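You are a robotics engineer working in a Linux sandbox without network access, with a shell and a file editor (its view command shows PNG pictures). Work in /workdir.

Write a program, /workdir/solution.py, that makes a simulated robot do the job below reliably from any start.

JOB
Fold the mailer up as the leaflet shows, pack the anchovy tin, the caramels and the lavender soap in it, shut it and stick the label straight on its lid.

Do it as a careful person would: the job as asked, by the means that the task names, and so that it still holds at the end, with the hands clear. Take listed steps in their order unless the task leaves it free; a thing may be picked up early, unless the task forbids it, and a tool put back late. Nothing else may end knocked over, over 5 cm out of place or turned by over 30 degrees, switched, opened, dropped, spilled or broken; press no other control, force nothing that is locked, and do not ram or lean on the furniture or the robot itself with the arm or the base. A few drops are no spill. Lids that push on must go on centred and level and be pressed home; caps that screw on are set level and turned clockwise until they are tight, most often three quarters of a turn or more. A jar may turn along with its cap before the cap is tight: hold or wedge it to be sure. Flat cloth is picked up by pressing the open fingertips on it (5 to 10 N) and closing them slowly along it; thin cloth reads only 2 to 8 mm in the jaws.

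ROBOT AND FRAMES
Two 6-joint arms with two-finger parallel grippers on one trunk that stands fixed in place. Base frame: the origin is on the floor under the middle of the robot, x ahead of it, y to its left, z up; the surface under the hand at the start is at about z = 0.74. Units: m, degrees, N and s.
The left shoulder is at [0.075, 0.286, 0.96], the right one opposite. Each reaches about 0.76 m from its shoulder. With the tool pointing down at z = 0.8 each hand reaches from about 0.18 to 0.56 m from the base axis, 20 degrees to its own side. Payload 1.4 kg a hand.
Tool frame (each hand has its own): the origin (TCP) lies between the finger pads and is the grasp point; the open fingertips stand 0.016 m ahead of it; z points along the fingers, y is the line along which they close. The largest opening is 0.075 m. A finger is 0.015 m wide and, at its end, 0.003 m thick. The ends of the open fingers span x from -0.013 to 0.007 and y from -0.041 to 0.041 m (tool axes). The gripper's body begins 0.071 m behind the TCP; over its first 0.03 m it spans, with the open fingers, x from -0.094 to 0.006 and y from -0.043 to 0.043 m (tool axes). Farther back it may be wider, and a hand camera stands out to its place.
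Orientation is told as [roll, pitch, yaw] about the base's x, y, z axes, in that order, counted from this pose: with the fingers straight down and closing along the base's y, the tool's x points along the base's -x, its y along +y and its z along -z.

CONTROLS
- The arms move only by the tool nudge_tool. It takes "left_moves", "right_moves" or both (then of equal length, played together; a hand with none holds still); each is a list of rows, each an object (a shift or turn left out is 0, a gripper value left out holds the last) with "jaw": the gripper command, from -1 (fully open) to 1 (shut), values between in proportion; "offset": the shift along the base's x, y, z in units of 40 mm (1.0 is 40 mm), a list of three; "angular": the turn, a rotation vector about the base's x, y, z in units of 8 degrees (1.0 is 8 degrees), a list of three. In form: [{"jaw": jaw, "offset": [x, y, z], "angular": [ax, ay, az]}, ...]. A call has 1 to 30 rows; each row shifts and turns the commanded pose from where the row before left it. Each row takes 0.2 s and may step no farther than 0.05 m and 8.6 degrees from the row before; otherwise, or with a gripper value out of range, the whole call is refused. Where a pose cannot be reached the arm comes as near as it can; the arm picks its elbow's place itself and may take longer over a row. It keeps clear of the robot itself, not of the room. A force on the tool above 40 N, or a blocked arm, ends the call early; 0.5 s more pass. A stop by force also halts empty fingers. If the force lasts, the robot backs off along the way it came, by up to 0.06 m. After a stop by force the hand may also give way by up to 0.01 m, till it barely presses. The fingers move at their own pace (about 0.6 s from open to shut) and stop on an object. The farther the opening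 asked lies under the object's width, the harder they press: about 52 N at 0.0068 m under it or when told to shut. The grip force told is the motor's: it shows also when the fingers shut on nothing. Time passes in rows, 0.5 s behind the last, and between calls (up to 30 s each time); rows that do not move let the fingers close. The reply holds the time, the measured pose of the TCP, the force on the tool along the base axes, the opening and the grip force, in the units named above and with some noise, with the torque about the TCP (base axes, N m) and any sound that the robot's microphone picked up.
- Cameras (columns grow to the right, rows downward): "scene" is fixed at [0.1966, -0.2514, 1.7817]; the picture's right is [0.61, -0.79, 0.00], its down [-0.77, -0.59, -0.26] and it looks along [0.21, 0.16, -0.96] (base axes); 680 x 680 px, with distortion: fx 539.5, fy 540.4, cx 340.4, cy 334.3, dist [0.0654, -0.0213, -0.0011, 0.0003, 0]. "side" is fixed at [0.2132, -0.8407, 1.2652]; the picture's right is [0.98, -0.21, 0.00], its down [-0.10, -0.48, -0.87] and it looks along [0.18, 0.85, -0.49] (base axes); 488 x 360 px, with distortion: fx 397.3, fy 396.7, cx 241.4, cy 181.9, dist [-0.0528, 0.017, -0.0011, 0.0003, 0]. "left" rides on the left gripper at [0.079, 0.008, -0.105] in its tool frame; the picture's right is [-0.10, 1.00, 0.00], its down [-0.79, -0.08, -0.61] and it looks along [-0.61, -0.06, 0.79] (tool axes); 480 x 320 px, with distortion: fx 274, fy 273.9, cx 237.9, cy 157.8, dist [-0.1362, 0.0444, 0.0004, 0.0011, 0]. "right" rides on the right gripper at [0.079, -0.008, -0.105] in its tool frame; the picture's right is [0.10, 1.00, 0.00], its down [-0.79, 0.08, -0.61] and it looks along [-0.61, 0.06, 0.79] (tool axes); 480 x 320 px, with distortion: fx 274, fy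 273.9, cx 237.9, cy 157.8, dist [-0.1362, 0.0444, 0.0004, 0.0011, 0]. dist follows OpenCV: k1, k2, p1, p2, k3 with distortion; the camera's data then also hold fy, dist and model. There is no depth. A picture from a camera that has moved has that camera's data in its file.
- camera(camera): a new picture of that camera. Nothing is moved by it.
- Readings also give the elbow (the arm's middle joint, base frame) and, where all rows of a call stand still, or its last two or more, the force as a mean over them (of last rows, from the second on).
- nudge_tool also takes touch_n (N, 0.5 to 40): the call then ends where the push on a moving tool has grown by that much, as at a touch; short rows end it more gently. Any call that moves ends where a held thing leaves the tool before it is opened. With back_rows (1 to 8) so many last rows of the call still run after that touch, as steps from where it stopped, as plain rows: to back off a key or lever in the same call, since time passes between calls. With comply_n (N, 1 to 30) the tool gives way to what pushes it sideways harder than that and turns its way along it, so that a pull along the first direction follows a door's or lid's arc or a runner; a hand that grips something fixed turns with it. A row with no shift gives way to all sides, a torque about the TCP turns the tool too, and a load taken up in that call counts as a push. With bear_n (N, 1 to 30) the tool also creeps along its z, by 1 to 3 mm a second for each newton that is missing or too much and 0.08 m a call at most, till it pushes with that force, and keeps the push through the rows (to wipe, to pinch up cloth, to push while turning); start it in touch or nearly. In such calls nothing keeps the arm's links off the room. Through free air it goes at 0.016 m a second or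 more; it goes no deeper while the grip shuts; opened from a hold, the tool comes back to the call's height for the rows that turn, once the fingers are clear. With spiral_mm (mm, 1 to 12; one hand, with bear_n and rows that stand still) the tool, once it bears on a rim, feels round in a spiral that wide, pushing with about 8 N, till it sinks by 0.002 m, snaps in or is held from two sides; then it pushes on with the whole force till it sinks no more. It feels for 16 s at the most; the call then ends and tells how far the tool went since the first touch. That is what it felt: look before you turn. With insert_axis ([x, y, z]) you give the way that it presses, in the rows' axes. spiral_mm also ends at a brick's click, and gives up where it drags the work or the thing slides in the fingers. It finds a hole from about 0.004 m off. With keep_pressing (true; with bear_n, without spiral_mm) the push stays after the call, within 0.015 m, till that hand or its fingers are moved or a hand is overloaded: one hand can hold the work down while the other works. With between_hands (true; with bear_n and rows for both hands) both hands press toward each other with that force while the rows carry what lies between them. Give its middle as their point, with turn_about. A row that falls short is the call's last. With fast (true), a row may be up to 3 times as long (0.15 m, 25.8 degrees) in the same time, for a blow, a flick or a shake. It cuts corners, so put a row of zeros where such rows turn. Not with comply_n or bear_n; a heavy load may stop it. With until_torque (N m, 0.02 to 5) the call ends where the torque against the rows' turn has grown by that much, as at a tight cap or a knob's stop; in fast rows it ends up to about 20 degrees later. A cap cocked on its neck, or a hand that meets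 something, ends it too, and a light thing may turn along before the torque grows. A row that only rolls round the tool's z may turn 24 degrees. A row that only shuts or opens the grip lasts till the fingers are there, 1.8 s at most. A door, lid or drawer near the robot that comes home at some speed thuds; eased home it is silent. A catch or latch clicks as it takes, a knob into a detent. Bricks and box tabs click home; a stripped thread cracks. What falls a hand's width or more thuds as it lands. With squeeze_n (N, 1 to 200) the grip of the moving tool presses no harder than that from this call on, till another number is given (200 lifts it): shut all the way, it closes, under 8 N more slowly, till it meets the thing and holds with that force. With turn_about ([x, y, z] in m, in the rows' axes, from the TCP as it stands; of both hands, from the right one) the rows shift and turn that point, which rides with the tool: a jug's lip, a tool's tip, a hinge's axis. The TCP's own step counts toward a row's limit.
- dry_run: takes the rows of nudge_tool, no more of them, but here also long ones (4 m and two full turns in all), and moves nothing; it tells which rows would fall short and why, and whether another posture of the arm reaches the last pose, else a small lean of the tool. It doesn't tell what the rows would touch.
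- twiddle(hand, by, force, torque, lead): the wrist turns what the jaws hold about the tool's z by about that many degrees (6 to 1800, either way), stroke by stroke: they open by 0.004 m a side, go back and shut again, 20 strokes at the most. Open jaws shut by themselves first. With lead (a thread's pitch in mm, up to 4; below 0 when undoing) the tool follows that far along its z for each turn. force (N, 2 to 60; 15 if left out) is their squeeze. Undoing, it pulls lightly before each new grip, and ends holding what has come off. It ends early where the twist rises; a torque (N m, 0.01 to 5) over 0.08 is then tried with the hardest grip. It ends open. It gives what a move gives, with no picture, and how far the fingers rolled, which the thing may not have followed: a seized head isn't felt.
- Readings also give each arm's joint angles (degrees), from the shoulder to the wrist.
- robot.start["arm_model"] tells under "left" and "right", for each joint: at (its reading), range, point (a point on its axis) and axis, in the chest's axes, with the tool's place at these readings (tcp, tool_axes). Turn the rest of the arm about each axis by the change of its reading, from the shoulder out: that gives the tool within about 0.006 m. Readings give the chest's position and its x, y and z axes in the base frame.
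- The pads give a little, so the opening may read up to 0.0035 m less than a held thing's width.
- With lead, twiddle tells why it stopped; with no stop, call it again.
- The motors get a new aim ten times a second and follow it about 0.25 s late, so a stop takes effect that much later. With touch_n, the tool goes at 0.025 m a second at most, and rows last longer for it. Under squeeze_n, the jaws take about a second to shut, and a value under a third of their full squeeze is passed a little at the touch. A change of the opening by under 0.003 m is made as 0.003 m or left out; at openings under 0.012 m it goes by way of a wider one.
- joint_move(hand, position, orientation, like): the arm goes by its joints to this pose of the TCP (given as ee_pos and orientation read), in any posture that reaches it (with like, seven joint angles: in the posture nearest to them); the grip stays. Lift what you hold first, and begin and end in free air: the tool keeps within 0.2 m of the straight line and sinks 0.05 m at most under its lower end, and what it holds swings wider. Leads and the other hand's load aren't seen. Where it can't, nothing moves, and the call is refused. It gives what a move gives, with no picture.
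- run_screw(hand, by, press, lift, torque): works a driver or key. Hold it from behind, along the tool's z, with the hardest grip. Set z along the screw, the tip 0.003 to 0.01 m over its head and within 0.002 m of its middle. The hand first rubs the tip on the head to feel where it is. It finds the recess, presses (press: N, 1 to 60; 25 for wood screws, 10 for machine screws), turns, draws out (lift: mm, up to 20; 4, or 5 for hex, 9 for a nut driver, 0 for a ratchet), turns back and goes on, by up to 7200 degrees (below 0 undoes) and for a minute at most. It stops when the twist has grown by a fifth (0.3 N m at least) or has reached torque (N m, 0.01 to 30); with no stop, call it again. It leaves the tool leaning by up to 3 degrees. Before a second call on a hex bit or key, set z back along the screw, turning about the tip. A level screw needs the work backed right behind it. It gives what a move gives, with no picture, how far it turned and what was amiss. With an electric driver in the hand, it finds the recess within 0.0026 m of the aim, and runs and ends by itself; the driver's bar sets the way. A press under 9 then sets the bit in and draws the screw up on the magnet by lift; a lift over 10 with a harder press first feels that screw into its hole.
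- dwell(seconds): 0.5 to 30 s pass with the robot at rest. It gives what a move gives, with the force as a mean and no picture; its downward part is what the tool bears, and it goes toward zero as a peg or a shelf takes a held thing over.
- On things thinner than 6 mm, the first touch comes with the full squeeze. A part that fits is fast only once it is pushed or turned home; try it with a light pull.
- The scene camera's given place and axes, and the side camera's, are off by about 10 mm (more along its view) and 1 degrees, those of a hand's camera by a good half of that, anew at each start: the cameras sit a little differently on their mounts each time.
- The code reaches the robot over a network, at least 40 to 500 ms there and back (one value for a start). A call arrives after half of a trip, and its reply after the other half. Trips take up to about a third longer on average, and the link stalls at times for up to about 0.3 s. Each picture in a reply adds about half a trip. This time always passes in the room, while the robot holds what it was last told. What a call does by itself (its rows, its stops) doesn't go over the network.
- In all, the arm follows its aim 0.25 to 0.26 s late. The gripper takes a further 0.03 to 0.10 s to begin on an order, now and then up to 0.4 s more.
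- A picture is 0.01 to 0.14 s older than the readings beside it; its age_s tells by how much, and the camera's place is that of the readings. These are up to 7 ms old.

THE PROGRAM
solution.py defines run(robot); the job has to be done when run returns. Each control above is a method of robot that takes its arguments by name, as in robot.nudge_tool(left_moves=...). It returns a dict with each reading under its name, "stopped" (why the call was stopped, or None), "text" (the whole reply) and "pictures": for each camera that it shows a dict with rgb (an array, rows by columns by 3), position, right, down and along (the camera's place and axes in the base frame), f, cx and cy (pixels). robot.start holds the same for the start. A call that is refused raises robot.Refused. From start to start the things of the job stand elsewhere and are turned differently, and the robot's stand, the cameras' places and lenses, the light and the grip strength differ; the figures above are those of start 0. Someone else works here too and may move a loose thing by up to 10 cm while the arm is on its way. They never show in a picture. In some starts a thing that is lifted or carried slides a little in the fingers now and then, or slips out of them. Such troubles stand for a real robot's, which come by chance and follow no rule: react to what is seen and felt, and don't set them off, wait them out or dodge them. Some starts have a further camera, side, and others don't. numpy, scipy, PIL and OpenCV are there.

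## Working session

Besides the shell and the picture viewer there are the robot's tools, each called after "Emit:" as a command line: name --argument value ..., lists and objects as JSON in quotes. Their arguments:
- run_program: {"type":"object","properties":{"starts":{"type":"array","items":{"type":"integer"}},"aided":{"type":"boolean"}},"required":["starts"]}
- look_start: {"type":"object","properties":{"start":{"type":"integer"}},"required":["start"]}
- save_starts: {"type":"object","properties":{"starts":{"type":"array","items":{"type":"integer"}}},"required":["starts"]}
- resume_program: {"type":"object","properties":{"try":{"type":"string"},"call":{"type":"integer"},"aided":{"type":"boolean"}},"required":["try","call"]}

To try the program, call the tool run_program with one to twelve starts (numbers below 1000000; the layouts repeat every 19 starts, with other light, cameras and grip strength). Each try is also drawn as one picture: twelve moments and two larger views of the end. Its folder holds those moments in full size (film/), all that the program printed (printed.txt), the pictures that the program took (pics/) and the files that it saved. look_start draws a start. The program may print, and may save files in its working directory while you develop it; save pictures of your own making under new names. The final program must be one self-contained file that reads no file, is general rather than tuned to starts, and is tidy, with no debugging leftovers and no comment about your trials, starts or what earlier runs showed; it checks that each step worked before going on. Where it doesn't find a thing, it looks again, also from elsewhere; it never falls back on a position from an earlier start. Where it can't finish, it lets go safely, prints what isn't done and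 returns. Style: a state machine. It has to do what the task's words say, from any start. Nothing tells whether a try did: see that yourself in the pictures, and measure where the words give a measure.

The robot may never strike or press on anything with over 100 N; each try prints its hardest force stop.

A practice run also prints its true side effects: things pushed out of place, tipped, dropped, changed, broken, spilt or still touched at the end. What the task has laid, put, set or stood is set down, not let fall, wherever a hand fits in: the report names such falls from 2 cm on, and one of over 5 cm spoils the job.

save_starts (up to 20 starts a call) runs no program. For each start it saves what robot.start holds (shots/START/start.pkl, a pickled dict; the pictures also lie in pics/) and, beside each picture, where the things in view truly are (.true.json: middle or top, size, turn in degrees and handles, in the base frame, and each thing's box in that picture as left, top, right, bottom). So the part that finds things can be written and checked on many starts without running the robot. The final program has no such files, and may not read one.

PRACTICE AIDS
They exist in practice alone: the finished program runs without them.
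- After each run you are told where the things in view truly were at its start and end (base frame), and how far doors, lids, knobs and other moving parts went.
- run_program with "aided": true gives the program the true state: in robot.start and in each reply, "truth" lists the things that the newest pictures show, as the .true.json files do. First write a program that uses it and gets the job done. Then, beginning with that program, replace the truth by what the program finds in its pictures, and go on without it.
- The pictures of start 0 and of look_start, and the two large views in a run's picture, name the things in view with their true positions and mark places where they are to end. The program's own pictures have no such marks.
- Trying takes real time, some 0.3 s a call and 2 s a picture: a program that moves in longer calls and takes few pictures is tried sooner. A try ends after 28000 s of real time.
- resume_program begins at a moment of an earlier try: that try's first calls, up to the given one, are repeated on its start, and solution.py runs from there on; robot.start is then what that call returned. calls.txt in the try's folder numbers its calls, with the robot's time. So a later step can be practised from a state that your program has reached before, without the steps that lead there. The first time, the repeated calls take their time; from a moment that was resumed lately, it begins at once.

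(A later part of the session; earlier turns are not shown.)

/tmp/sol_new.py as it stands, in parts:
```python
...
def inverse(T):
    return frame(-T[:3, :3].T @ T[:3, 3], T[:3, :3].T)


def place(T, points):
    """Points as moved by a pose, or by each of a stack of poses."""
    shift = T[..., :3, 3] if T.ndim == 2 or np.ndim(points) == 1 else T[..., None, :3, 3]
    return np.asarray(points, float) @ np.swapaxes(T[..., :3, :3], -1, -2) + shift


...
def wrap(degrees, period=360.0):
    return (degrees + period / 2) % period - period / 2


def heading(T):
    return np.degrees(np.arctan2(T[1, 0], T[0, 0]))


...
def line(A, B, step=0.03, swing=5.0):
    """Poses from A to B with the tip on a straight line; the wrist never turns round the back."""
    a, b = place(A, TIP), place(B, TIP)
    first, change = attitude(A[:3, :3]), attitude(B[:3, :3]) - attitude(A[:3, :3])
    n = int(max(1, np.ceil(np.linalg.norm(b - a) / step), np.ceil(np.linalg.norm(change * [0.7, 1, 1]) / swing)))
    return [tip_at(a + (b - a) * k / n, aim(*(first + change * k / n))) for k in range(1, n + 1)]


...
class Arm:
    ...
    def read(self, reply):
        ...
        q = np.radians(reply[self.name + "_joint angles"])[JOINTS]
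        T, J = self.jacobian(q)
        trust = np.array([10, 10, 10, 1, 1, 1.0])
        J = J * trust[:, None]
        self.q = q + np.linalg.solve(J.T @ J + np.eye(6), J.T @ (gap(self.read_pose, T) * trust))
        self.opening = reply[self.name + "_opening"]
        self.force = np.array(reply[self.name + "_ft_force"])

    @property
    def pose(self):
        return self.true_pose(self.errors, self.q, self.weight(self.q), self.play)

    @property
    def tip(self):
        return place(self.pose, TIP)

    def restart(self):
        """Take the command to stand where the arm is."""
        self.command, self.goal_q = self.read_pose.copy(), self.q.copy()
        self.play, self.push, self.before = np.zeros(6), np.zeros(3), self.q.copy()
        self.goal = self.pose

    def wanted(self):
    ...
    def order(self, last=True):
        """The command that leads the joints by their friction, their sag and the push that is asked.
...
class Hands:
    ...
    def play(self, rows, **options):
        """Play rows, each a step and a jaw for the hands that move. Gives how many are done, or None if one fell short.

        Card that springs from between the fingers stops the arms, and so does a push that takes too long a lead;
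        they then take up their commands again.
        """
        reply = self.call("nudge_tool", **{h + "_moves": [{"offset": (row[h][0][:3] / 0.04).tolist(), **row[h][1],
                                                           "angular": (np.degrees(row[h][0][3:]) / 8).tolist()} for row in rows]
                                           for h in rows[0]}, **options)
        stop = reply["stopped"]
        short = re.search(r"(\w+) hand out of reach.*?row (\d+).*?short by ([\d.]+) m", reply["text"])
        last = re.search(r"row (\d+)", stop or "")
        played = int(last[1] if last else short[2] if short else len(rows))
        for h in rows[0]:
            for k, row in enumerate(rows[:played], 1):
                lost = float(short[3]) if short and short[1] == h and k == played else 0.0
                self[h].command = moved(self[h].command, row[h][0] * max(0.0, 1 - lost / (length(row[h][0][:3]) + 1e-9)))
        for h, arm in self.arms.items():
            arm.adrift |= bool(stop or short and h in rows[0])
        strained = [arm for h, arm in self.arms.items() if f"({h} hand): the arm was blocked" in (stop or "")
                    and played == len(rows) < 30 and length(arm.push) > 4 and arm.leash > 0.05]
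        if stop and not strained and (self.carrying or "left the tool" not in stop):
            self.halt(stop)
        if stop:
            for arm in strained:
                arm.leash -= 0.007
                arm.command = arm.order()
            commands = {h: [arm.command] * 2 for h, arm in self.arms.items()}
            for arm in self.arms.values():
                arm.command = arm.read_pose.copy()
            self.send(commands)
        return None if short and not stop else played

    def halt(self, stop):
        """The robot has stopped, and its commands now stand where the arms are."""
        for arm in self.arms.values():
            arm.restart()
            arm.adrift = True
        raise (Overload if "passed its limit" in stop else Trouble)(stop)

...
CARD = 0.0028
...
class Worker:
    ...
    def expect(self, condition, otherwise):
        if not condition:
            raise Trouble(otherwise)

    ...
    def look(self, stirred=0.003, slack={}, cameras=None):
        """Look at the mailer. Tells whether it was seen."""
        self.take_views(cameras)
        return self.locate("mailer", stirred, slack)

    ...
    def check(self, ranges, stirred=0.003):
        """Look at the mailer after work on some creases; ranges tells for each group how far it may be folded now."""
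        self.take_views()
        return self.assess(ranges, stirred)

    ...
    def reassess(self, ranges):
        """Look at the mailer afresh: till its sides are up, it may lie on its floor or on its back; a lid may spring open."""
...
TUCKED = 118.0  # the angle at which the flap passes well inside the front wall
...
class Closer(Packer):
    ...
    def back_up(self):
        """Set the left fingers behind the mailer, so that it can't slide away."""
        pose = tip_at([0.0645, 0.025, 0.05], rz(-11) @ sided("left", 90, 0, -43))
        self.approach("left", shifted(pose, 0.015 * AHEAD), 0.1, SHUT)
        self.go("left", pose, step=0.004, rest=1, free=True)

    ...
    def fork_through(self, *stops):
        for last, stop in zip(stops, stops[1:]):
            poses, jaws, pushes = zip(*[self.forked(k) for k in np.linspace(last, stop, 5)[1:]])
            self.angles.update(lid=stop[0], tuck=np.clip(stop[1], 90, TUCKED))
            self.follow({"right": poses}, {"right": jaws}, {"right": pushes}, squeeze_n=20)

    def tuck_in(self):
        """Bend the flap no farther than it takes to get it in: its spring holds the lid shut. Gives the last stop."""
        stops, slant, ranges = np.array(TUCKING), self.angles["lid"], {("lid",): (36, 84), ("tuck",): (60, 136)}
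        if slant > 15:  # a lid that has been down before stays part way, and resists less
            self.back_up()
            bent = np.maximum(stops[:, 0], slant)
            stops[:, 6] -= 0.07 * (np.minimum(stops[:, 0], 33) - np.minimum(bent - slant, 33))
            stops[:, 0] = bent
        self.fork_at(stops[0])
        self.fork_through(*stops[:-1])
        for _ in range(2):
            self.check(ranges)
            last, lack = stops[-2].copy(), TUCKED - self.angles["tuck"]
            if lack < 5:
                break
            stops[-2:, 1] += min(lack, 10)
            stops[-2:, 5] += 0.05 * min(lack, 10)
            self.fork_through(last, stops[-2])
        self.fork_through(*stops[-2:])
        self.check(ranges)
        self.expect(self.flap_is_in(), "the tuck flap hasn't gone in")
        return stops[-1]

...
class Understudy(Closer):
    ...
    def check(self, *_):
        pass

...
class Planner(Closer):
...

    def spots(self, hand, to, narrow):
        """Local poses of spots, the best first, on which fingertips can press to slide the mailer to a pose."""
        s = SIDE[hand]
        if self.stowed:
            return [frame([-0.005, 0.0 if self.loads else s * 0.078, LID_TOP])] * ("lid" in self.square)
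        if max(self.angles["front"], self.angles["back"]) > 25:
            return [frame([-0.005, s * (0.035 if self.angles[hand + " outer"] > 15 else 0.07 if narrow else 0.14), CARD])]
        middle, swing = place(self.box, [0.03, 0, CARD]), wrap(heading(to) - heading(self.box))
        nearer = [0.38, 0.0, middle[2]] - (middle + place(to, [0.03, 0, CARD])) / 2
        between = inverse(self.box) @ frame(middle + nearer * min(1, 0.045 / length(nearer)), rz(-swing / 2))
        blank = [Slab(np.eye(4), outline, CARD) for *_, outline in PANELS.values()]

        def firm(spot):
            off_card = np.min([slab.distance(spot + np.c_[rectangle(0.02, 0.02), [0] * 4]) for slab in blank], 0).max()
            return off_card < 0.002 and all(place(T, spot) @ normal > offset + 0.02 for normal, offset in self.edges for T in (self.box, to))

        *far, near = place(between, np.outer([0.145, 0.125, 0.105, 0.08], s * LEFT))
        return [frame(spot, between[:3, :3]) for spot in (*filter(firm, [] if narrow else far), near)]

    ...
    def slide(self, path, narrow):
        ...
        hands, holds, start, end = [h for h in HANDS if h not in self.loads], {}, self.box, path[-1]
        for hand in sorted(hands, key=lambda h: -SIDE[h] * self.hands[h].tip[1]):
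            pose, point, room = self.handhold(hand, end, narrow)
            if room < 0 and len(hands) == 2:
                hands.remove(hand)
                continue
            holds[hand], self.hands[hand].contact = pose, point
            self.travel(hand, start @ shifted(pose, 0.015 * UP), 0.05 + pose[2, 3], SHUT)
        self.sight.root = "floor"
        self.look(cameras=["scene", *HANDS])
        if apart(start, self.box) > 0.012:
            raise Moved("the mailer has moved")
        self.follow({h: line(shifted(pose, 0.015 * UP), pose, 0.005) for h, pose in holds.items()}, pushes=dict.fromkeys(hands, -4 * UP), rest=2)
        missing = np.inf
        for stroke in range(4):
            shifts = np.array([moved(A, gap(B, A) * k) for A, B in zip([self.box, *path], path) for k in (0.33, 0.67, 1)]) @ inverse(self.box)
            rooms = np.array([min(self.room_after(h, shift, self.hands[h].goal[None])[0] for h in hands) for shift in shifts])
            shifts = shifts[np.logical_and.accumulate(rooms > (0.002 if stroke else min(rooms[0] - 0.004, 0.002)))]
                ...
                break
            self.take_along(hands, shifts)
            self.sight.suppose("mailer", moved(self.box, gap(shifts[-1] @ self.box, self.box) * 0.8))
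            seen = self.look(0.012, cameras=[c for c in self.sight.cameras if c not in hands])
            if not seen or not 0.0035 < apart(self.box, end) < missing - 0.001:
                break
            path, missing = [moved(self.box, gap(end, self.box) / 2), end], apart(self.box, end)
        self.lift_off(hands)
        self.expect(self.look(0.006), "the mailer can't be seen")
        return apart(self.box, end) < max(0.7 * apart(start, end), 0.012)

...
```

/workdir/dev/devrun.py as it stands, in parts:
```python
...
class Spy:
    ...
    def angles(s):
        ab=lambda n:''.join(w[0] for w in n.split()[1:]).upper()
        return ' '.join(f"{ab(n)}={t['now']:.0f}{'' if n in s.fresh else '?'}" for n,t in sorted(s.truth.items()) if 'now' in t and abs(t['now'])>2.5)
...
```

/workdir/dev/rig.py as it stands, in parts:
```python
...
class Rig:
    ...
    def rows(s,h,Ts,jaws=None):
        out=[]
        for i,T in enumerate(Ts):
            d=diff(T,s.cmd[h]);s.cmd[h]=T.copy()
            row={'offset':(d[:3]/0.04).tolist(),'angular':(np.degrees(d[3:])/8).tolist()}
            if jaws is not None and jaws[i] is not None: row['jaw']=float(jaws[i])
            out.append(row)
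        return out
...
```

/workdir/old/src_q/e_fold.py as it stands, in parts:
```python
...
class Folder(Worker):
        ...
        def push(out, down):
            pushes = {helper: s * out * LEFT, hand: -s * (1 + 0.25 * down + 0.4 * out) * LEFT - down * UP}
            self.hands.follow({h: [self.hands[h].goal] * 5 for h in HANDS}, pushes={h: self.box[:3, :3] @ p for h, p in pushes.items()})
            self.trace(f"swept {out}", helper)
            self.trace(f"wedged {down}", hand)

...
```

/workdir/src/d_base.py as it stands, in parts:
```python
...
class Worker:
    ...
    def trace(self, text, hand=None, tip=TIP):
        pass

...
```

```bash
cd /workdir/src; grep -n "^def line" -A8 a_motion.py; python - <<'E'
def sub(p,a,b):
    s=open(p).read();assert s.count(a)==1,(p,a,s.count(a));open(p,'w').write(s.replace(a,b))
sub('a_motion.py','''        Card that springs from between the fingers stops the arms, and so does a push that takes too long a lead;
        they then take up their commands again.
''','''        Card that springs from between the fingers stops the arms, and so do a push that takes too long a lead and
        a jolt to a hand that is holding the work down; they then take up their commands again, with less of a push.
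''')
sub('a_motion.py','''        if stop and not strained and (self.carrying or "left the tool" not in stop):
            self.halt(stop)
        if stop:
            for arm in strained:
                arm.leash -= 0.007
                arm.command = arm.order()
            commands = {h: [arm.command] * 2 for h, arm in self.arms.items()}
''','''        jolted = [arm for h, arm in self.arms.items() if f"({h} hand): the force" in (stop or "") and h not in rows[0] and arm.push[2] < -10]
        if stop and not strained + jolted and (self.carrying or "left the tool" not in stop):
            self.halt(stop)
        if stop:
            for arm in strained:
                arm.leash -= 0.007
                arm.command = arm.order()
            for arm in jolted:
                print(f"The {arm.name} hand was jolted, and presses again.")
                arm.push = 0.85 * arm.push
                arm.command = arm.order()
            commands = {h: line(arm.read_pose, arm.command, 0.012) * bool(jolted) + [arm.command] * 2 for h, arm in self.arms.items()}
''')
sub('g_lid.py','''        if slant > 15:  # a lid that has been down before stays part way, and resists less
            self.back_up()
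''','''        backed = again = slant > 15
        if again:  # a lid that has been down before stays part way, and resists less
            self.back_up()
''')
s=open('g_lid.py').read()
a=s[s.index("        self.fork_through(*stops[:-1])\n"):s.index("        self.fork_through(*stops[-2:])\n")]
sub('g_lid.py',a,'''        stood = self.box
        self.fork_through(*stops[:-1])
        for spare in (2, 1, 0):
            self.check(ranges)
            last, lack = stops[-2].copy(), TUCKED - self.angles["tuck"]
            self.trace(f"flap {self.angles['lid']:.0f} {self.angles['tuck']:.0f} slid {(inverse(stood) @ self.box)[0, 3] * 1e3:.0f}")
            if not backed and (inverse(stood) @ self.box)[0, 3] > 0.003:
                backed = True
                with suppress(Trouble):
                    self.back_up()
            if lack < 5 or not spare:
                break
            stops[-2:, [1, 5, 6]] += min(lack, 10) * np.array([1, 0.05, 0.02])
            self.fork_through(last, stops[-2])
        self.expect(again or lack < 18, "the tuck flap isn't bent far enough to go in")
''')
sub('h_plan.py','''        middle, swing = place(self.box, [0.03, 0, CARD]), wrap(heading(to) - heading(self.box))
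        nearer = [0.38, 0.0, middle[2]] - (middle + place(to, [0.03, 0, CARD])) / 2
''','''        spot = [0.13 if self.tipped else 0.03, 0, CARD]
        middle, swing = place(self.box, spot), wrap(heading(to) - heading(self.box))
        nearer = [0.38, 0.0, middle[2]] - (middle + place(to, spot)) / 2
''')
sub('h_plan.py','''    def spots(self, hand, to, narrow):
''','''    @property
    def tipped(self):
        """Whether a blank that is only begun lies on its back, with its floor off the table."""
        return self.sight.root == "back" and self.angles["back"] > 9 and self.angles["front"] <= 25

    def spots(self, hand, to, narrow):
''')
sub('h_plan.py','''        if max(self.angles["front"], self.angles["back"]) > 25:
''','''        if max(self.angles["front"], self.angles["back"]) > 25 and not self.tipped:
''')
sub('h_plan.py','''        self.sight.root = "floor"
''','''        self.sight.root = "back" if self.tipped else "floor"
''')
sub('h_plan.py','''        self.expect(self.look(0.006), "the mailer can't be seen")
''','''        self.expect(self.look(0.006) or self.reassess({}), "the mailer can't be seen")
''')
E
grep -n "spot" h_plan.py | head -30; grep -n "suppress" a_motion.py; cd ../dev; python build.py; python lint.py ../solution.py; python smoke.py; cp ../solution.py /tmp/sol_new.py; cat res.sh; cat rig2.py | head -60
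```

```text
123:def line(A, B, step=0.03, swing=5.0):
124-    """Poses from A to B with the tip on a straight line; the wrist never turns round the back."""
125-    a, b = place(A, TIP), place(B, TIP)
126-    first, change = attitude(A[:3, :3]), attitude(B[:3, :3]) - attitude(A[:3, :3])
127-    n = int(max(1, np.ceil(np.linalg.norm(b - a) / step), np.ceil(np.linalg.norm(change * [0.7, 1, 1]) / swing)))
128-    return [tip_at(a + (b - a) * k / n, aim(*(first + change * k / n))) for k in range(1, n + 1)]
129-
130-
131-# ---------------------------------------------------------------- arms
163:            ways += [[first, end]] + [[first, np.r_[spot, first[2]], np.r_[spot, end[2]], end]
164:                                      for spot in [first[:2], last[:2], *plane(0.3, 0.5, -0.08, 0.21, 0, 0.04).reshape(-1, 3)[:, :2]]]
188:    def spots(self, hand, to, narrow):
189:        """Local poses of spots, the best first, on which fingertips can press to slide the mailer to a pose."""
195:        spot = [0.13 if self.tipped else 0.03, 0, CARD]
196:        middle, swing = place(self.box, spot), wrap(heading(to) - heading(self.box))
197:        nearer = [0.38, 0.0, middle[2]] - (middle + place(to, spot)) / 2
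201:        def firm(spot):
202:            off_card = np.min([slab.distance(spot + np.c_[rectangle(0.02, 0.02), [0] * 4]) for slab in blank], 0).max()
203:            return off_card < 0.002 and all(place(T, spot) @ normal > offset + 0.02 for normal, offset in self.edges for T in (self.box, to))
206:        return [frame(spot, between[:3, :3]) for spot in (*filter(firm, [] if narrow else far), near)]
212:        holds += [(spot @ tip_at([0, 0, 0], sided(hand, yaw, ahead, leftward)), TIP, 0.003 if holds else 0.015)
213:                  for spot in self.spots(hand, to, narrow)
3:from contextlib import suppress
2782 lines, longest 158
unused function run
unused local follow rest
unused local approach height
unused local stick_label tilt
undefined set()
crease the front and back walls [-2, -2]; raise the back wall [51, 33]; stand the back wall up [56, 32]; stand the front wall up [32, 27]; fold the right front ear in [34]; fold the left front ear in [31]; fold the right back ear in [33]; fold the left back ear in [39]; raise the right side [34]; roll the right side in [17, 17]; raise the left side [62]; roll the left side in [42, 42]; pack the anchovy tin [60]; pack the caramels [60]; pack the lavender soap [62]; draw the goods off the walls [62]; fold the right wing in [44]; fold the left wing in [54]; crease the tuck flap [28]; shut the lid [15]; stick the label on [23]; 
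#!/bin/bash
# res.sh RUN_start CALL "drive args"
cat > /workdir/solution.py <<EOT
import sys; sys.path.insert(0,'/workdir/dev')
from rig2 import *
def run(robot):
    w,spy=begin(robot,'$1',$2); drive(w,$3)
EOT
cat /workdir/solution.py
"""Harness for the vision-driven program: tracing against truth, snapshots, look logs."""
from devrun import *
from sol import *
import time,copy,traceback
cv2.setNumThreads(1)
NAMES={'mailer front wall':'front','mailer back wall':'back','mailer lid':'lid','mailer tuck flap':'tuck'}
for h in HANDS:
    NAMES.update({f'mailer {h} front ear':f'{h} front ear',f'mailer {h} back ear':f'{h} back ear',f'mailer {h} lid wing':f'{h} wing',f'mailer {h} outer wall':f'{h} outer',f'mailer {h} wall top':f'{h} top',f'mailer {h} inner wall':f'{h} inner'})
AB={n:(''.join(w[0] for w in n.split()).upper()) for n in CREASES}
def true_pose(spy,n):
    t=spy.truth.get('label' if n=='feeder' else n)
    return t and on_table(*t['centre'][:2],t['yaw']+90*(n in('mailer','feeder','label')))
def felt(self):
    """The force with which the tip pushes, from how far the joints are held back."""
    levers = self.levers(self.q)
    torque = (self.wanted() - self.q) * STIFFNESS + levers.T @ self.push
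    trust = 1 / (FRICTION * STIFFNESS)
    return np.linalg.lstsq(levers.T * trust[:, None], torque * trust, rcond=None)[0]
Arm.felt=felt
def _trace(self,text,hand=None,tip=TIP):
    spy=getattr(self.hands,'robot',None)
    if spy is None: return
    s=''
    if text=='caught':
        if not isinstance(sys.exc_info()[1],Trouble): traceback.print_exc(file=sys.stdout)
        return
    if hand:
        a=self.hands[hand];I=inverse(self.box)
        s=f" {hand[0]} {place(I@a.pose,tip)*1e3} miss {(place(I@a.goal,tip)-place(I@a.pose,tip))*1e3} felt {I[:3,:3]@a.felt()}"
    print(f"  [{spy.n}] {text}{s}")
Worker.trace=_trace
_view=Sight.view
def view(self,camera,picture=None):
    v=_view(self,camera,picture);spy=self.hands.robot;v.n=getattr(spy,'n',0)
    if hasattr(spy,'fresh'): v.fresh=set(spy.fresh)
    return v
Sight.view=view
_locate=Worker.locate
def locate(self,thing,stirred=0.0,slack={},anywhere=False):
    spy=self.hands.robot
    if spy is None: return _locate(self,thing,stirred,slack,anywhere)
    rec=(thing,stirred,slack,self.sight.state.copy(),self.sight.doubt.astype(np.float32),dict(self.sight.heights),self.sight.root,dict(self.angles),[v.n for v in self.views])
    for v in self.views:
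        if v.n not in spy.views:
            w=copy.copy(v);w.rgb=cv2.imencode('.png',np.clip(v.rgb*150,0,255).astype(np.uint8))[1];w.hidden=cv2.imencode('.png',v.hidden.astype(np.uint8))[1];w.shades={};spy.views[v.n]=1;pickle.dump(('view',v.n,w),spy.looks)
    t0=time.time();ok=_locate(self,thing,stirred,slack,anywhere);fresh=set().union(*[v.fresh for v in self.views]);pickle.dump(('look',spy.n,rec,spy.truth,fresh),spy.looks);spy.looks.flush()
    s=f"  [{spy.n}] SEE {thing} {'' if ok else 'UNSEEN'}"
    if thing in self.sight.heights:
        P=self.sight.pose(thing);T=true_pose(spy,thing) if thing!='feeder' or not getattr(self,'peeled',0) else None;s+=' %.0f %.0f y%.1f'%(*P[:2,3]*1e3,heading(P))
        if T is not None: s+=' err %.0f %.0f %.1f'%(*(P-T)[:2,3]*1e3,wrap(heading(P)-heading(T),180 if thing in GOODS else 360))
    if thing=='mailer':
        tr={NAMES[n]:t['now'] for n,t in spy.truth.items() if n in NAMES and n in fresh};last=spy.__dict__.setdefault('lastA',{})
        for c,a in self.angles.items():
            if abs(a-last.get(c,0))>2 or (c in tr and abs(a-tr[c])>4): s+=f" {AB[c]}={a:.0f}"+(f"({tr[c]:.0f})" if c in tr else '');last[c]=a
    print(s,'%.1fs'%(time.time()-t0));return ok
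Worker.locate=locate
def top():
    return getattr(S,'Job',Worker)
def begin(robot,run=None,n=0):
    spy=Spy(robot,n);spy.views={};spy.looks=open('looks.pkl','wb');pickle.dump(('start',robot.start),spy.looks);sys.stdout=open('trace.txt','w',buffering=1)
```

```bash
cd /workdir/src; sed -i 's/        spot = \[0.13 if self.tipped else 0.03, 0, CARD\]/        flat = [0.13 if self.tipped else 0.03, 0, CARD]/; s/middle, swing = place(self.box, spot), wrap/middle, swing = place(self.box, flat), wrap/; s/(middle + place(to, spot)) \/ 2/(middle + place(to, flat)) \/ 2/' h_plan.py; sed -n 183,206p h_plan.py; cd ../dev; python build.py; python lint.py ../solution.py; python smoke.py | cut -c1-100; cp ../solution.py /tmp/sol_123.py; rm -rf /tmp/src_123; cp -r ../src /tmp/src_123; cd ../runs; for d in 119_start*; do echo $d $(stat -c %y $d/solution.py | cut -c12-19) $(ls -tr --full-time $d/pics | sed -n '2p;$p' | awk '{print substr($7,1,8)}') $(stat -c %y $d/printed.txt | cut -c12-19); done
```

```text
    @property
    def tipped(self):
        """Whether a blank that is only begun lies on its back, with its floor off the table."""
        return self.sight.root == "back" and self.angles["back"] > 9 and self.angles["front"] <= 25

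    def spots(self, hand, to, narrow):
        """Local poses of spots, the best first, on which fingertips can press to slide the mailer to a pose."""
        s = SIDE[hand]
        if self.stowed:
            return [frame([-0.005, 0.0 if self.loads else s * 0.078, LID_TOP])] * ("lid" in self.square)
        if max(self.angles["front"], self.angles["back"]) > 25 and not self.tipped:
            return [frame([-0.005, s * (0.035 if self.angles[hand + " outer"] > 15 else 0.07 if narrow else 0.14), CARD])]
        flat = [0.13 if self.tipped else 0.03, 0, CARD]
        middle, swing = place(self.box, flat), wrap(heading(to) - heading(self.box))
        nearer = [0.38, 0.0, middle[2]] - (middle + place(to, flat)) / 2
        between = inverse(self.box) @ frame(middle + nearer * min(1, 0.045 / length(nearer)), rz(-swing / 2))
        blank = [Slab(np.eye(4), outline, CARD) for *_, outline in PANELS.values()]

        def firm(spot):
            off_card = np.min([slab.distance(spot + np.c_[rectangle(0.02, 0.02), [0] * 4]) for slab in blank], 0).max()
            return off_card < 0.002 and all(place(T, spot) @ normal > offset + 0.02 for normal, offset in self.edges for T in (self.box, to))

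        *far, near = place(between, np.outer([0.145, 0.125, 0.105, 0.08], s * LEFT))
        return [frame(spot, between[:3, :3]) for spot in (*filter(firm, [] if narrow else far), near)]
2782 lines, longest 158
unused function run
unused local follow rest
unused local approach height
unused local stick_label tilt
undefined set()
crease the front and back walls [-2, -2]; raise the back wall [51, 33]; stand the back wall up [56, 
119_start342 09:16:47 00:00:00 00:00:00 10:12:10
119_start343 09:16:46 00:00:00 00:00:00 10:46:03
119_start344 09:16:45 00:00:00 00:00:00 10:12:50
119_start345 09:17:22 00:00:00 00:00:00 10:27:08
119_start346 09:17:23 00:00:00 00:00:00 10:26:25
119_start347 09:17:50 00:00:00 00:00:00 10:14:41
119_start348 09:17:21 00:00:00 00:00:00 10:14:01
119_start349 09:16:47 00:00:00 00:00:00 10:19:24
119_start350 09:17:49 00:00:00 00:00:00 10:11:38
119_start351 09:17:48 00:00:00 00:00:00 10:11:34
119_start352 09:17:49 00:00:00 00:00:00 09:48:38
119_start353 09:17:21 00:00:00 00:00:00 10:03:10
```

Emit:
run_program --starts '[354,355,356,357,358,359,360,361,362,363]'

```text
start 354: the program ran to its end; ended at 2038 s after 1218 calls; force stops 0; side effects: none; picture: runs/123_start354/film.png
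truly, at the start (base frame, m): mailer middle [0.383, 0.053, 0.741], turned -105.0 degrees; anchovy tin middle [0.534, 0.307, 0.749], turned -177.0 degrees; mailer inside top [0.387, 0.052, 0.743], turned -105.0 degrees; caramels middle [0.347, 0.4, 0.749], turned -127.0 degrees; lavender soap middle [0.478, -0.255, 0.749], turned 84.0 degrees; label middle [0.666, -0.265, 0.815], turned -121.0 degrees; mailer right wall top middle [0.341, -0.106, 0.741], turned to 0.0 degrees (shut 90.0, open 0.0); mailer right outer wall middle [0.35, -0.072, 0.741], turned to -0.0 degrees (shut 90.0, open 0.0); mailer right inner wall middle [0.332, -0.139, 0.741], turned to 0.0 degrees (shut 90.0, open 0.0); mailer left outer wall middle [0.416, 0.179, 0.741], turned to -0.0 degrees (shut 90.0, open 0.0); mailer left front ear middle [0.328, 0.193, 0.741], turned to -0.0 degrees (shut 90.0, open 0.0); mailer left wall top middle [0.425, 0.212, 0.741], turned to 0.0 degrees (shut 90.0, open 0.0); mailer right front ear middle [0.266, -0.041, 0.741], turned to -0.0 degrees (shut 90.0, open 0.0); mailer left inner wall middle [0.434, 0.246, 0.741], turned to 0.0 degrees (shut 90.0, open 0.0); mailer right back ear middle [0.438, -0.087, 0.741], turned to 0.0 degrees (shut 90.0, open 0.0); mailer left back ear middle [0.5, 0.147, 0.741], turned to 0.0 degrees (shut 90.0, open 0.0)
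truly, at the end (base frame, m): label middle [0.389, -0.037, 0.804], turned -91.0 degrees; mailer left wall top middle [0.386, 0.083, 0.804], turned to 92.9 degrees (shut 90.0, open 0.0); mailer right wall top middle [0.384, -0.108, 0.804], turned to 92.7 degrees (shut 90.0, open 0.0); mailer left outer wall middle [0.386, 0.086, 0.773], turned to 89.6 degrees (shut 90.0, open 0.0); mailer right outer wall middle [0.384, -0.111, 0.773], turned to 89.6 degrees (shut 90.0, open 0.0); mailer left inner wall middle [0.386, 0.079, 0.773], turned to 86.4 degrees (shut 90.0, open 0.0); mailer right lid wing middle [0.385, -0.099, 0.779], turned to 89.8 degrees (shut 90.0, open 0.0); mailer right inner wall middle [0.384, -0.104, 0.773], turned to 86.6 degrees (shut 90.0, open 0.0); mailer lid middle [0.385, -0.012, 0.802], turned to 91.1 degrees (shut 90.0, open 0.0); mailer front wall middle [0.326, -0.012, 0.773], turned to 89.2 degrees (shut 90.0, open 0.0); mailer tuck flap middle [0.329, -0.012, 0.772], turned to 88.5 degrees (shut 90.0, open 0.0); mailer back wall middle [0.444, -0.013, 0.773], turned to 91.2 degrees (shut 90.0, open 0.0); label feeder middle [0.698, -0.284, 0.777], turned -121.0 degrees
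truly, parts that move: mailer right wall top turns from 90 (shut) to 0 (open) degrees: 0 at the start, -0.1 to 99.4 on the way, 92.7 at the end; mailer right outer wall turns from 90 (shut) to 0 (open) degrees: -0 at the start, -0 to 90.4 on the way, 89.6 at the end; mailer right inner wall turns from 90 (shut) to 0 (open) degrees: 0 at the start, 0 to 109.8 on the way, 86.6 at the end; mailer left outer wall turns from 90 (shut) to 0 (open) degrees: -0 at the start, -0 to 90.4 on the way, 89.6 at the end; mailer left front ear turns from 90 (shut) to 0 (open) degrees: -0 at the start, -31.4 to 141.9 on the way, 89.5 at the end; mailer left wall top turns from 90 (shut) to 0 (open) degrees: 0 at the start, -0.1 to 99.9 on the way, 92.9 at the end; mailer right front ear turns from 90 (shut) to 0 (open) degrees: -0 at the start, -31.4 to 140.2 on the way, 89.5 at the end; mailer left inner wall turns from 90 (shut) to 0 (open) degrees: 0 at the start, 0 to 109.7 on the way, 86.4 at the end
169 s: crease the front and back walls
311 s: raise the back wall
377 s: stand the back wall up
516 s: stand the front wall up
588 s: fold the right front ear in
661 s: fold the left front ear in
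734 s: fold the right back ear in
907 s: fold the left back ear in
977 s: raise the right side
1070 s: roll the right side in
1213 s: raise the left side
1299 s: roll the left side in
1384 s: pack the anchovy tin
1432 s: pack the caramels
While working (pack the caramels): the caramels has moved
1454 s: pack the caramels
1501 s: pack the lavender soap
1553 s: draw the goods off the walls
1553 s: fold the right wing in
1642 s: fold the left wing in
1715 s: crease the tuck flap
1782 s: shut the lid
While working (shut the lid): the tuck flap hasn't gone in
1837 s: shut the lid
1917 s: stick the label on
The mailer is folded, packed, shut and labelled.

start 355: the program ran to its end; ended at 1920 s after 1386 calls; force stops 0; side effects: none; picture: runs/123_start355/film.png
truly, at the start (base frame, m): mailer middle [0.41, 0.093, 0.741], turned 36.0 degrees; anchovy tin middle [0.36, 0.457, 0.749], turned 150.0 degrees; mailer inside top [0.408, 0.096, 0.743], turned 36.0 degrees; caramels middle [0.493, 0.485, 0.749], turned 135.0 degrees; lavender soap middle [0.268, -0.131, 0.749], turned 137.0 degrees; label middle [0.583, -0.141, 0.815], turned -89.0 degrees; mailer left inner wall middle [0.249, -0.025, 0.741], turned to 0.0 degrees (shut 90.0, open 0.0); mailer left wall top middle [0.277, -0.005, 0.741], turned to 0.0 degrees (shut 90.0, open 0.0); mailer left outer wall middle [0.305, 0.016, 0.741], turned to -0.0 degrees (shut 90.0, open 0.0); mailer left front ear middle [0.365, -0.051, 0.741], turned to -0.0 degrees (shut 90.0, open 0.0); mailer left back ear middle [0.26, 0.093, 0.741], turned to 0.0 degrees (shut 90.0, open 0.0); mailer lid middle [0.304, 0.237, 0.741], turned to -0.0 degrees (shut 90.0, open 0.0); mailer tuck flap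 middle [0.254, 0.306, 0.741], turned to -0.0 degrees (shut 90.0, open 0.0); mailer right lid wing middle [0.393, 0.303, 0.741], turned to 0.0 degrees (shut 90.0, open 0.0); mailer back wall middle [0.357, 0.166, 0.741], turned to -0.0 degrees (shut 90.0, open 0.0); mailer left lid wing middle [0.215, 0.173, 0.741], turned to 0.0 degrees (shut 90.0, open 0.0)
truly, at the end (base frame, m): label middle [0.376, -0.028, 0.804], turned -90.0 degrees; mailer left wall top middle [0.375, 0.09, 0.804], turned to 93.4 degrees (shut 90.0, open 0.0); mailer right wall top middle [0.374, -0.1, 0.804], turned to 93.6 degrees (shut 90.0, open 0.0); mailer left outer wall middle [0.375, 0.093, 0.773], turned to 89.6 degrees (shut 90.0, open 0.0); mailer left inner wall middle [0.375, 0.086, 0.773], turned to 86.0 degrees (shut 90.0, open 0.0); mailer left lid wing middle [0.375, 0.081, 0.779], turned to 91.6 degrees (shut 90.0, open 0.0); mailer right outer wall middle [0.374, -0.104, 0.773], turned to 89.6 degrees (shut 90.0, open 0.0); mailer right inner wall middle [0.374, -0.097, 0.773], turned to 85.7 degrees (shut 90.0, open 0.0); mailer right lid wing middle [0.375, -0.092, 0.779], turned to 91.0 degrees (shut 90.0, open 0.0); mailer lid middle [0.375, -0.005, 0.802], turned to 91.2 degrees (shut 90.0, open 0.0); mailer front wall middle [0.315, -0.005, 0.773], turned to 89.3 degrees (shut 90.0, open 0.0); mailer tuck flap middle [0.318, -0.005, 0.772], turned to 88.4 degrees (shut 90.0, open 0.0); mailer back wall middle [0.433, -0.006, 0.773], turned to 91.1 degrees (shut 90.0, open 0.0); label feeder middle [0.62, -0.141, 0.777], turned -89.0 degrees
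truly, parts that move: mailer left inner wall turns from 90 (shut) to 0 (open) degrees: 0 at the start, -0.1 to 107.6 on the way, 86 at the end; mailer left wall top turns from 90 (shut) to 0 (open) degrees: 0 at the start, -0.6 to 99.7 on the way, 93.4 at the end; mailer left outer wall turns from 90 (shut) to 0 (open) degrees: -0 at the start, -0 to 90.4 on the way, 89.6 at the end; mailer left front ear turns from 90 (shut) to 0 (open) degrees: -0 at the start, -34 to 143.7 on the way, 89.5 at the end; mailer left back ear turns from 90 (shut) to 0 (open) degrees: 0 at the start, -28 to 139.8 on the way, 90 at the end; mailer lid turns from 90 (shut) to 0 (open) degrees: -0 at the start, -14.1 to 91.2 on the way, 91.2 at the end; mailer tuck flap turns from 90 (shut) to 0 (open) degrees: -0 at the start, -3.2 to 122.2 on the way, 88.4 at the end; mailer right lid wing turns from 90 (shut) to 0 (open) degrees: 0 at the start, 0 to 153.3 on the way, 91 at the end
314 s: crease the front and back walls
432 s: raise the back wall
630 s: stand the back wall up
692 s: stand the front wall up
761 s: fold the right front ear in
824 s: fold the left front ear in
886 s: fold the right back ear in
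994 s: fold the left back ear in
1055 s: raise the right side
1128 s: roll the right side in
1287 s: raise the left side
1360 s: roll the left side in
1434 s: pack the anchovy tin
1465 s: pack the caramels
1501 s: pack the lavender soap
While working (pack the lavender soap): stopped in row 6 (right hand): the held thing left the tool; the commanded pose is now the measured one
1531 s: pack the lavender soap
1570 s: draw the goods off the walls
1570 s: fold the right wing in
1638 s: fold the left wing in
1704 s: crease the tuck flap
1764 s: shut the lid
1820 s: stick the label on
The mailer is folded, packed, shut and labelled.

start 356: the program ran to its end; ended at 2119 s after 1233 calls; force stops 0; side effects: none; picture: runs/123_start356/film.png
truly, at the start (base frame, m): mailer middle [0.396, 0.079, 0.741], turned -107.0 degrees; anchovy tin middle [0.443, 0.373, 0.749], turned -145.0 degrees; mailer inside top [0.4, 0.077, 0.743], turned -107.0 degrees; caramels middle [0.598, 0.28, 0.749], turned 106.0 degrees; lavender soap middle [0.349, -0.236, 0.749], turned -80.0 degrees; label middle [0.589, -0.28, 0.815], turned -95.0 degrees; mailer left front ear middle [0.347, 0.221, 0.741], turned to -0.0 degrees (shut 90.0, open 0.0); mailer right inner wall middle [0.337, -0.112, 0.741], turned to 0.0 degrees (shut 90.0, open 0.0); mailer right wall top middle [0.347, -0.079, 0.741], turned to 0.0 degrees (shut 90.0, open 0.0); mailer right outer wall middle [0.358, -0.046, 0.741], turned to -0.0 degrees (shut 90.0, open 0.0); mailer right front ear middle [0.275, -0.011, 0.741], turned to -0.0 degrees (shut 90.0, open 0.0); mailer front wall middle [0.31, 0.105, 0.741], turned to 0.0 degrees (shut 90.0, open 0.0); mailer left outer wall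 middle [0.435, 0.203, 0.741], turned to -0.0 degrees (shut 90.0, open 0.0); mailer left wall top middle [0.445, 0.236, 0.741], turned to 0.0 degrees (shut 90.0, open 0.0); mailer right back ear middle [0.446, -0.064, 0.741], turned to 0.0 degrees (shut 90.0, open 0.0); mailer left inner wall middle [0.455, 0.269, 0.741], turned to 0.0 degrees (shut 90.0, open 0.0)
truly, at the end (base frame, m): label middle [0.394, -0.021, 0.804], turned -94.0 degrees; mailer right wall top middle [0.388, -0.092, 0.804], turned to 92.9 degrees (shut 90.0, open 0.0); mailer left wall top middle [0.4, 0.098, 0.804], turned to 93.3 degrees (shut 90.0, open 0.0); mailer right outer wall middle [0.388, -0.095, 0.773], turned to 89.6 degrees (shut 90.0, open 0.0); mailer left outer wall middle [0.4, 0.101, 0.773], turned to 89.6 degrees (shut 90.0, open 0.0); mailer right lid wing middle [0.389, -0.084, 0.779], turned to 89.0 degrees (shut 90.0, open 0.0); mailer right inner wall middle [0.388, -0.088, 0.773], turned to 86.4 degrees (shut 90.0, open 0.0); mailer left inner wall middle [0.399, 0.094, 0.773], turned to 86.1 degrees (shut 90.0, open 0.0); mailer left lid wing middle [0.399, 0.089, 0.779], turned to 92.7 degrees (shut 90.0, open 0.0); mailer lid middle [0.394, 0.003, 0.802], turned to 91.1 degrees (shut 90.0, open 0.0); mailer front wall middle [0.334, 0.007, 0.773], turned to 89.2 degrees (shut 90.0, open 0.0); mailer tuck flap middle [0.337, 0.007, 0.772], turned to 88.5 degrees (shut 90.0, open 0.0); mailer back wall middle [0.452, -0.001, 0.773], turned to 91.2 degrees (shut 90.0, open 0.0); label feeder middle [0.626, -0.283, 0.777], turned -95.0 degrees
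truly, parts that move: mailer left front ear turns from 90 (shut) to 0 (open) degrees: -0 at the start, -22.7 to 143.4 on the way, 89.5 at the end; mailer right inner wall turns from 90 (shut) to 0 (open) degrees: 0 at the start, 0 to 109.4 on the way, 86.4 at the end; mailer right wall top turns from 90 (shut) to 0 (open) degrees: 0 at the start, 0 to 99 on the way, 92.9 at the end; mailer right outer wall turns from 90 (shut) to 0 (open) degrees: -0 at the start, -0 to 90.4 on the way, 89.6 at the end; mailer right front ear turns from 90 (shut) to 0 (open) degrees: -0 at the start, -22.7 to 142 on the way, 89.5 at the end; mailer front wall turns from 90 (shut) to 0 (open) degrees: 0 at the start, 0 to 144.6 on the way, 89.2 at the end; mailer left outer wall turns from 90 (shut) to 0 (open) degrees: -0 at the start, -0 to 90.4 on the way, 89.6 at the end; mailer left wall top turns from 90 (shut) to 0 (open) degrees: 0 at the start, -0.4 to 98.3 on the way, 93.3 at the end
100 s: crease the front and back walls
375 s: raise the back wall
439 s: stand the back wall up
516 s: stand the front wall up
594 s: fold the right front ear in
668 s: fold the left front ear in
798 s: fold the right back ear in
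967 s: fold the left back ear in
1038 s: raise the right side
1127 s: roll the right side in
1271 s: raise the left side
1358 s: roll the left side in
1443 s: pack the anchovy tin
1494 s: pack the caramels
1564 s: pack the lavender soap
1614 s: draw the goods off the walls
1614 s: fold the right wing in
1706 s: fold the left wing in
1782 s: crease the tuck flap
1850 s: shut the lid
1920 s: stick the label on
While working (stick the label on): the mailer has moved
2047 s: stick the label on
The mailer is folded, packed, shut and labelled.

start 357: the program ran to its end; ended at 1145 s after 673 calls; force stops 0; side effects: none; picture: runs/123_start357/film.png
truly, at the start (base frame, m): mailer middle [0.464, 0.012, 0.741], turned 174.0 degrees; anchovy tin middle [0.525, 0.335, 0.749], turned -155.0 degrees; mailer inside top [0.464, 0.008, 0.743], turned 174.0 degrees; caramels middle [0.364, 0.21, 0.749], turned 62.0 degrees; lavender soap middle [0.447, -0.347, 0.749], turned -161.0 degrees; label middle [0.588, -0.379, 0.815], turned -88.0 degrees; mailer right lid wing middle [0.334, -0.155, 0.741], turned to 0.0 degrees (shut 90.0, open 0.0); mailer right front ear middle [0.354, 0.114, 0.741], turned to -0.0 degrees (shut 90.0, open 0.0); mailer right back ear middle [0.334, -0.063, 0.741], turned to 0.0 degrees (shut 90.0, open 0.0); mailer right wall top middle [0.301, 0.03, 0.741], turned to -0.0 degrees (shut 90.0, open 0.0); mailer right outer wall middle [0.335, 0.026, 0.741], turned to -0.0 degrees (shut 90.0, open 0.0); mailer right inner wall middle [0.267, 0.034, 0.741], turned to -0.0 degrees (shut 90.0, open 0.0); mailer lid middle [0.444, -0.167, 0.741], turned to -0.0 degrees (shut 90.0, open 0.0); mailer back wall middle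 [0.454, -0.079, 0.741], turned to -0.0 degrees (shut 90.0, open 0.0); mailer front wall middle [0.475, 0.101, 0.741], turned to 0.0 degrees (shut 90.0, open 0.0); mailer tuck flap middle [0.435, -0.251, 0.741], turned to -0.0 degrees (shut 90.0, open 0.0)
truly, at the end (base frame, m): mailer middle [0.385, 0.005, 0.742], turned -95.0 degrees; anchovy tin middle [0.525, 0.335, 0.749], turned -155.0 degrees; mailer inside top [0.389, 0.004, 0.743], turned -95.0 degrees; caramels middle [0.332, 0.457, 0.749], turned 63.0 degrees; lavender soap middle [0.447, -0.347, 0.749], turned -161.0 degrees; label middle [0.588, -0.379, 0.815], turned -88.0 degrees; mailer right inner wall middle [0.368, -0.194, 0.742], turned to -0.0 degrees (shut 90.0, open 0.0); mailer left inner wall middle [0.401, 0.203, 0.742], turned to -0.0 degrees (shut 90.0, open 0.0); mailer right wall top middle [0.371, -0.16, 0.742], turned to 0.1 degrees (shut 90.0, open 0.0); mailer left wall top middle [0.398, 0.169, 0.742], turned to 0.1 degrees (shut 90.0, open 0.0); mailer left front ear middle [0.306, 0.133, 0.742], turned to 0.0 degrees (shut 90.0, open 0.0); mailer right outer wall middle [0.374, -0.125, 0.742], turned to 0.0 degrees (shut 90.0, open 0.0); mailer right front ear middle [0.286, -0.109, 0.742], turned to 0.0 degrees (shut 90.0, open 0.0); mailer left outer wall middle [0.396, 0.134, 0.742], turned to 0.0 degrees (shut 90.0, open 0.0); mailer right back ear middle [0.464, -0.123, 0.742], turned to 0.1 degrees (shut 90.0, open 0.0); mailer left back ear middle [0.484, 0.118, 0.742], turned to 0.0 degrees (shut 90.0, open 0.0)
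truly, parts that move: mailer right lid wing turns from 90 (shut) to 0 (open) degrees: 0 at the start, 0 to 0.1 on the way, 0.1 at the end; mailer right front ear turns from 90 (shut) to 0 (open) degrees: -0 at the start, -0 to -0 on the way, 0 at the end; mailer right back ear turns from 90 (shut) to 0 (open) degrees: 0 at the start, 0 to 0.1 on the way, 0.1 at the end; mailer right wall top turns from 90 (shut) to 0 (open) degrees: -0 at the start, -0 to 0.2 on the way, 0.1 at the end; mailer right outer wall turns from 90 (shut) to 0 (open) degrees: -0 at the start, -0 to 0.1 on the way, 0 at the end; mailer right inner wall turns from 90 (shut) to 0 (open) degrees: -0 at the start, -0 to -0 on the way, -0 at the end; mailer lid turns from 90 (shut) to 0 (open) degrees: -0 at the start, -0 to -0 on the way, 0 at the end; mailer back wall turns from 90 (shut) to 0 (open) degrees: -0 at the start, -0 to -0 on the way, -0 at the end
373 s: crease the front and back walls
While working (crease the front and back walls): the front edge of the blank didn't come up
457 s: crease the front and back walls
While working (crease the front and back walls): the front edge of the blank didn't come up
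569 s: crease the front and back walls
While working (crease the front and back walls): the front edge of the blank didn't come up
682 s: crease the front and back walls
While working (crease the front and back walls): the front edge of the blank didn't come up
796 s: crease the front and back walls
While working (crease the front and back walls): the front edge of the blank didn't come up
908 s: crease the front and back walls
While working (crease the front and back walls): the front edge of the blank didn't come up
1029 s: crease the front and back walls
While working (crease the front and back walls): the front edge of the blank didn't come up
Not done: crease the front and back walls; raise the back wall; stand the back wall up; stand the front wall up; fold the right front ear in; fold the left front ear in; fold the right back ear in; fold the left back ear in; raise the right side; roll the right side in; raise the left side; roll the left side in; pack the anchovy tin; pack the caramels; pack the lavender soap; draw the goods off the walls; fold the right wing in; fold the left wing in; crease the tuck flap; shut the lid; stick the label on

start 358: the program ran to its end; ended at 2063 s after 1301 calls; force stops 1, the hardest at 40 N; side effects: none; picture: runs/123_start358/film.png
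truly, at the start (base frame, m): mailer middle [0.417, 0.116, 0.741], turned -24.0 degrees; anchovy tin middle [0.565, 0.548, 0.749], turned -89.0 degrees; mailer inside top [0.419, 0.119, 0.743], turned -24.0 degrees; caramels middle [0.393, 0.486, 0.749], turned 142.0 degrees; lavender soap middle [0.484, -0.262, 0.749], turned -167.0 degrees; label middle [0.59, -0.247, 0.815], turned -77.0 degrees; mailer front wall middle [0.381, 0.033, 0.741], turned to 0.0 degrees (shut 90.0, open 0.0); mailer left back ear middle [0.342, 0.246, 0.741], turned to 0.0 degrees (shut 90.0, open 0.0); mailer left outer wall middle [0.298, 0.168, 0.741], turned to -0.0 degrees (shut 90.0, open 0.0); mailer left wall top middle [0.266, 0.182, 0.741], turned to -0.0 degrees (shut 90.0, open 0.0); mailer left front ear middle [0.27, 0.083, 0.741], turned to -0.0 degrees (shut 90.0, open 0.0); mailer left inner wall middle [0.235, 0.195, 0.741], turned to -0.0 degrees (shut 90.0, open 0.0); mailer right front ear middle [0.492, -0.015, 0.741], turned to -0.0 degrees (shut 90.0, open 0.0); mailer left lid wing middle [0.388, 0.325, 0.741], turned to 0.0 degrees (shut 90.0, open 0.0); mailer back wall middle [0.453, 0.199, 0.741], turned to -0.0 degrees (shut 90.0, open 0.0); mailer lid middle [0.489, 0.28, 0.741], turned to -0.0 degrees (shut 90.0, open 0.0)
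truly, at the end (base frame, m): label middle [0.387, -0.027, 0.804], turned -90.0 degrees; mailer left wall top middle [0.388, 0.089, 0.804], turned to 93.1 degrees (shut 90.0, open 0.0); mailer right wall top middle [0.377, -0.101, 0.804], turned to 92.8 degrees (shut 90.0, open 0.0); mailer left outer wall middle [0.389, 0.092, 0.773], turned to 89.6 degrees (shut 90.0, open 0.0); mailer right outer wall middle [0.377, -0.104, 0.773], turned to 89.6 degrees (shut 90.0, open 0.0); mailer left inner wall middle [0.388, 0.085, 0.773], turned to 86.2 degrees (shut 90.0, open 0.0); mailer left lid wing middle [0.388, 0.079, 0.779], turned to 94.4 degrees (shut 90.0, open 0.0); mailer right lid wing middle [0.378, -0.093, 0.779], turned to 89.0 degrees (shut 90.0, open 0.0); mailer right inner wall middle [0.378, -0.097, 0.773], turned to 86.6 degrees (shut 90.0, open 0.0); mailer lid middle [0.383, -0.006, 0.802], turned to 91.1 degrees (shut 90.0, open 0.0); mailer front wall middle [0.324, -0.002, 0.773], turned to 89.2 degrees (shut 90.0, open 0.0); mailer tuck flap middle [0.327, -0.003, 0.772], turned to 88.5 degrees (shut 90.0, open 0.0); mailer back wall middle [0.441, -0.009, 0.773], turned to 91.2 degrees (shut 90.0, open 0.0); label feeder middle [0.626, -0.239, 0.777], turned -77.0 degrees
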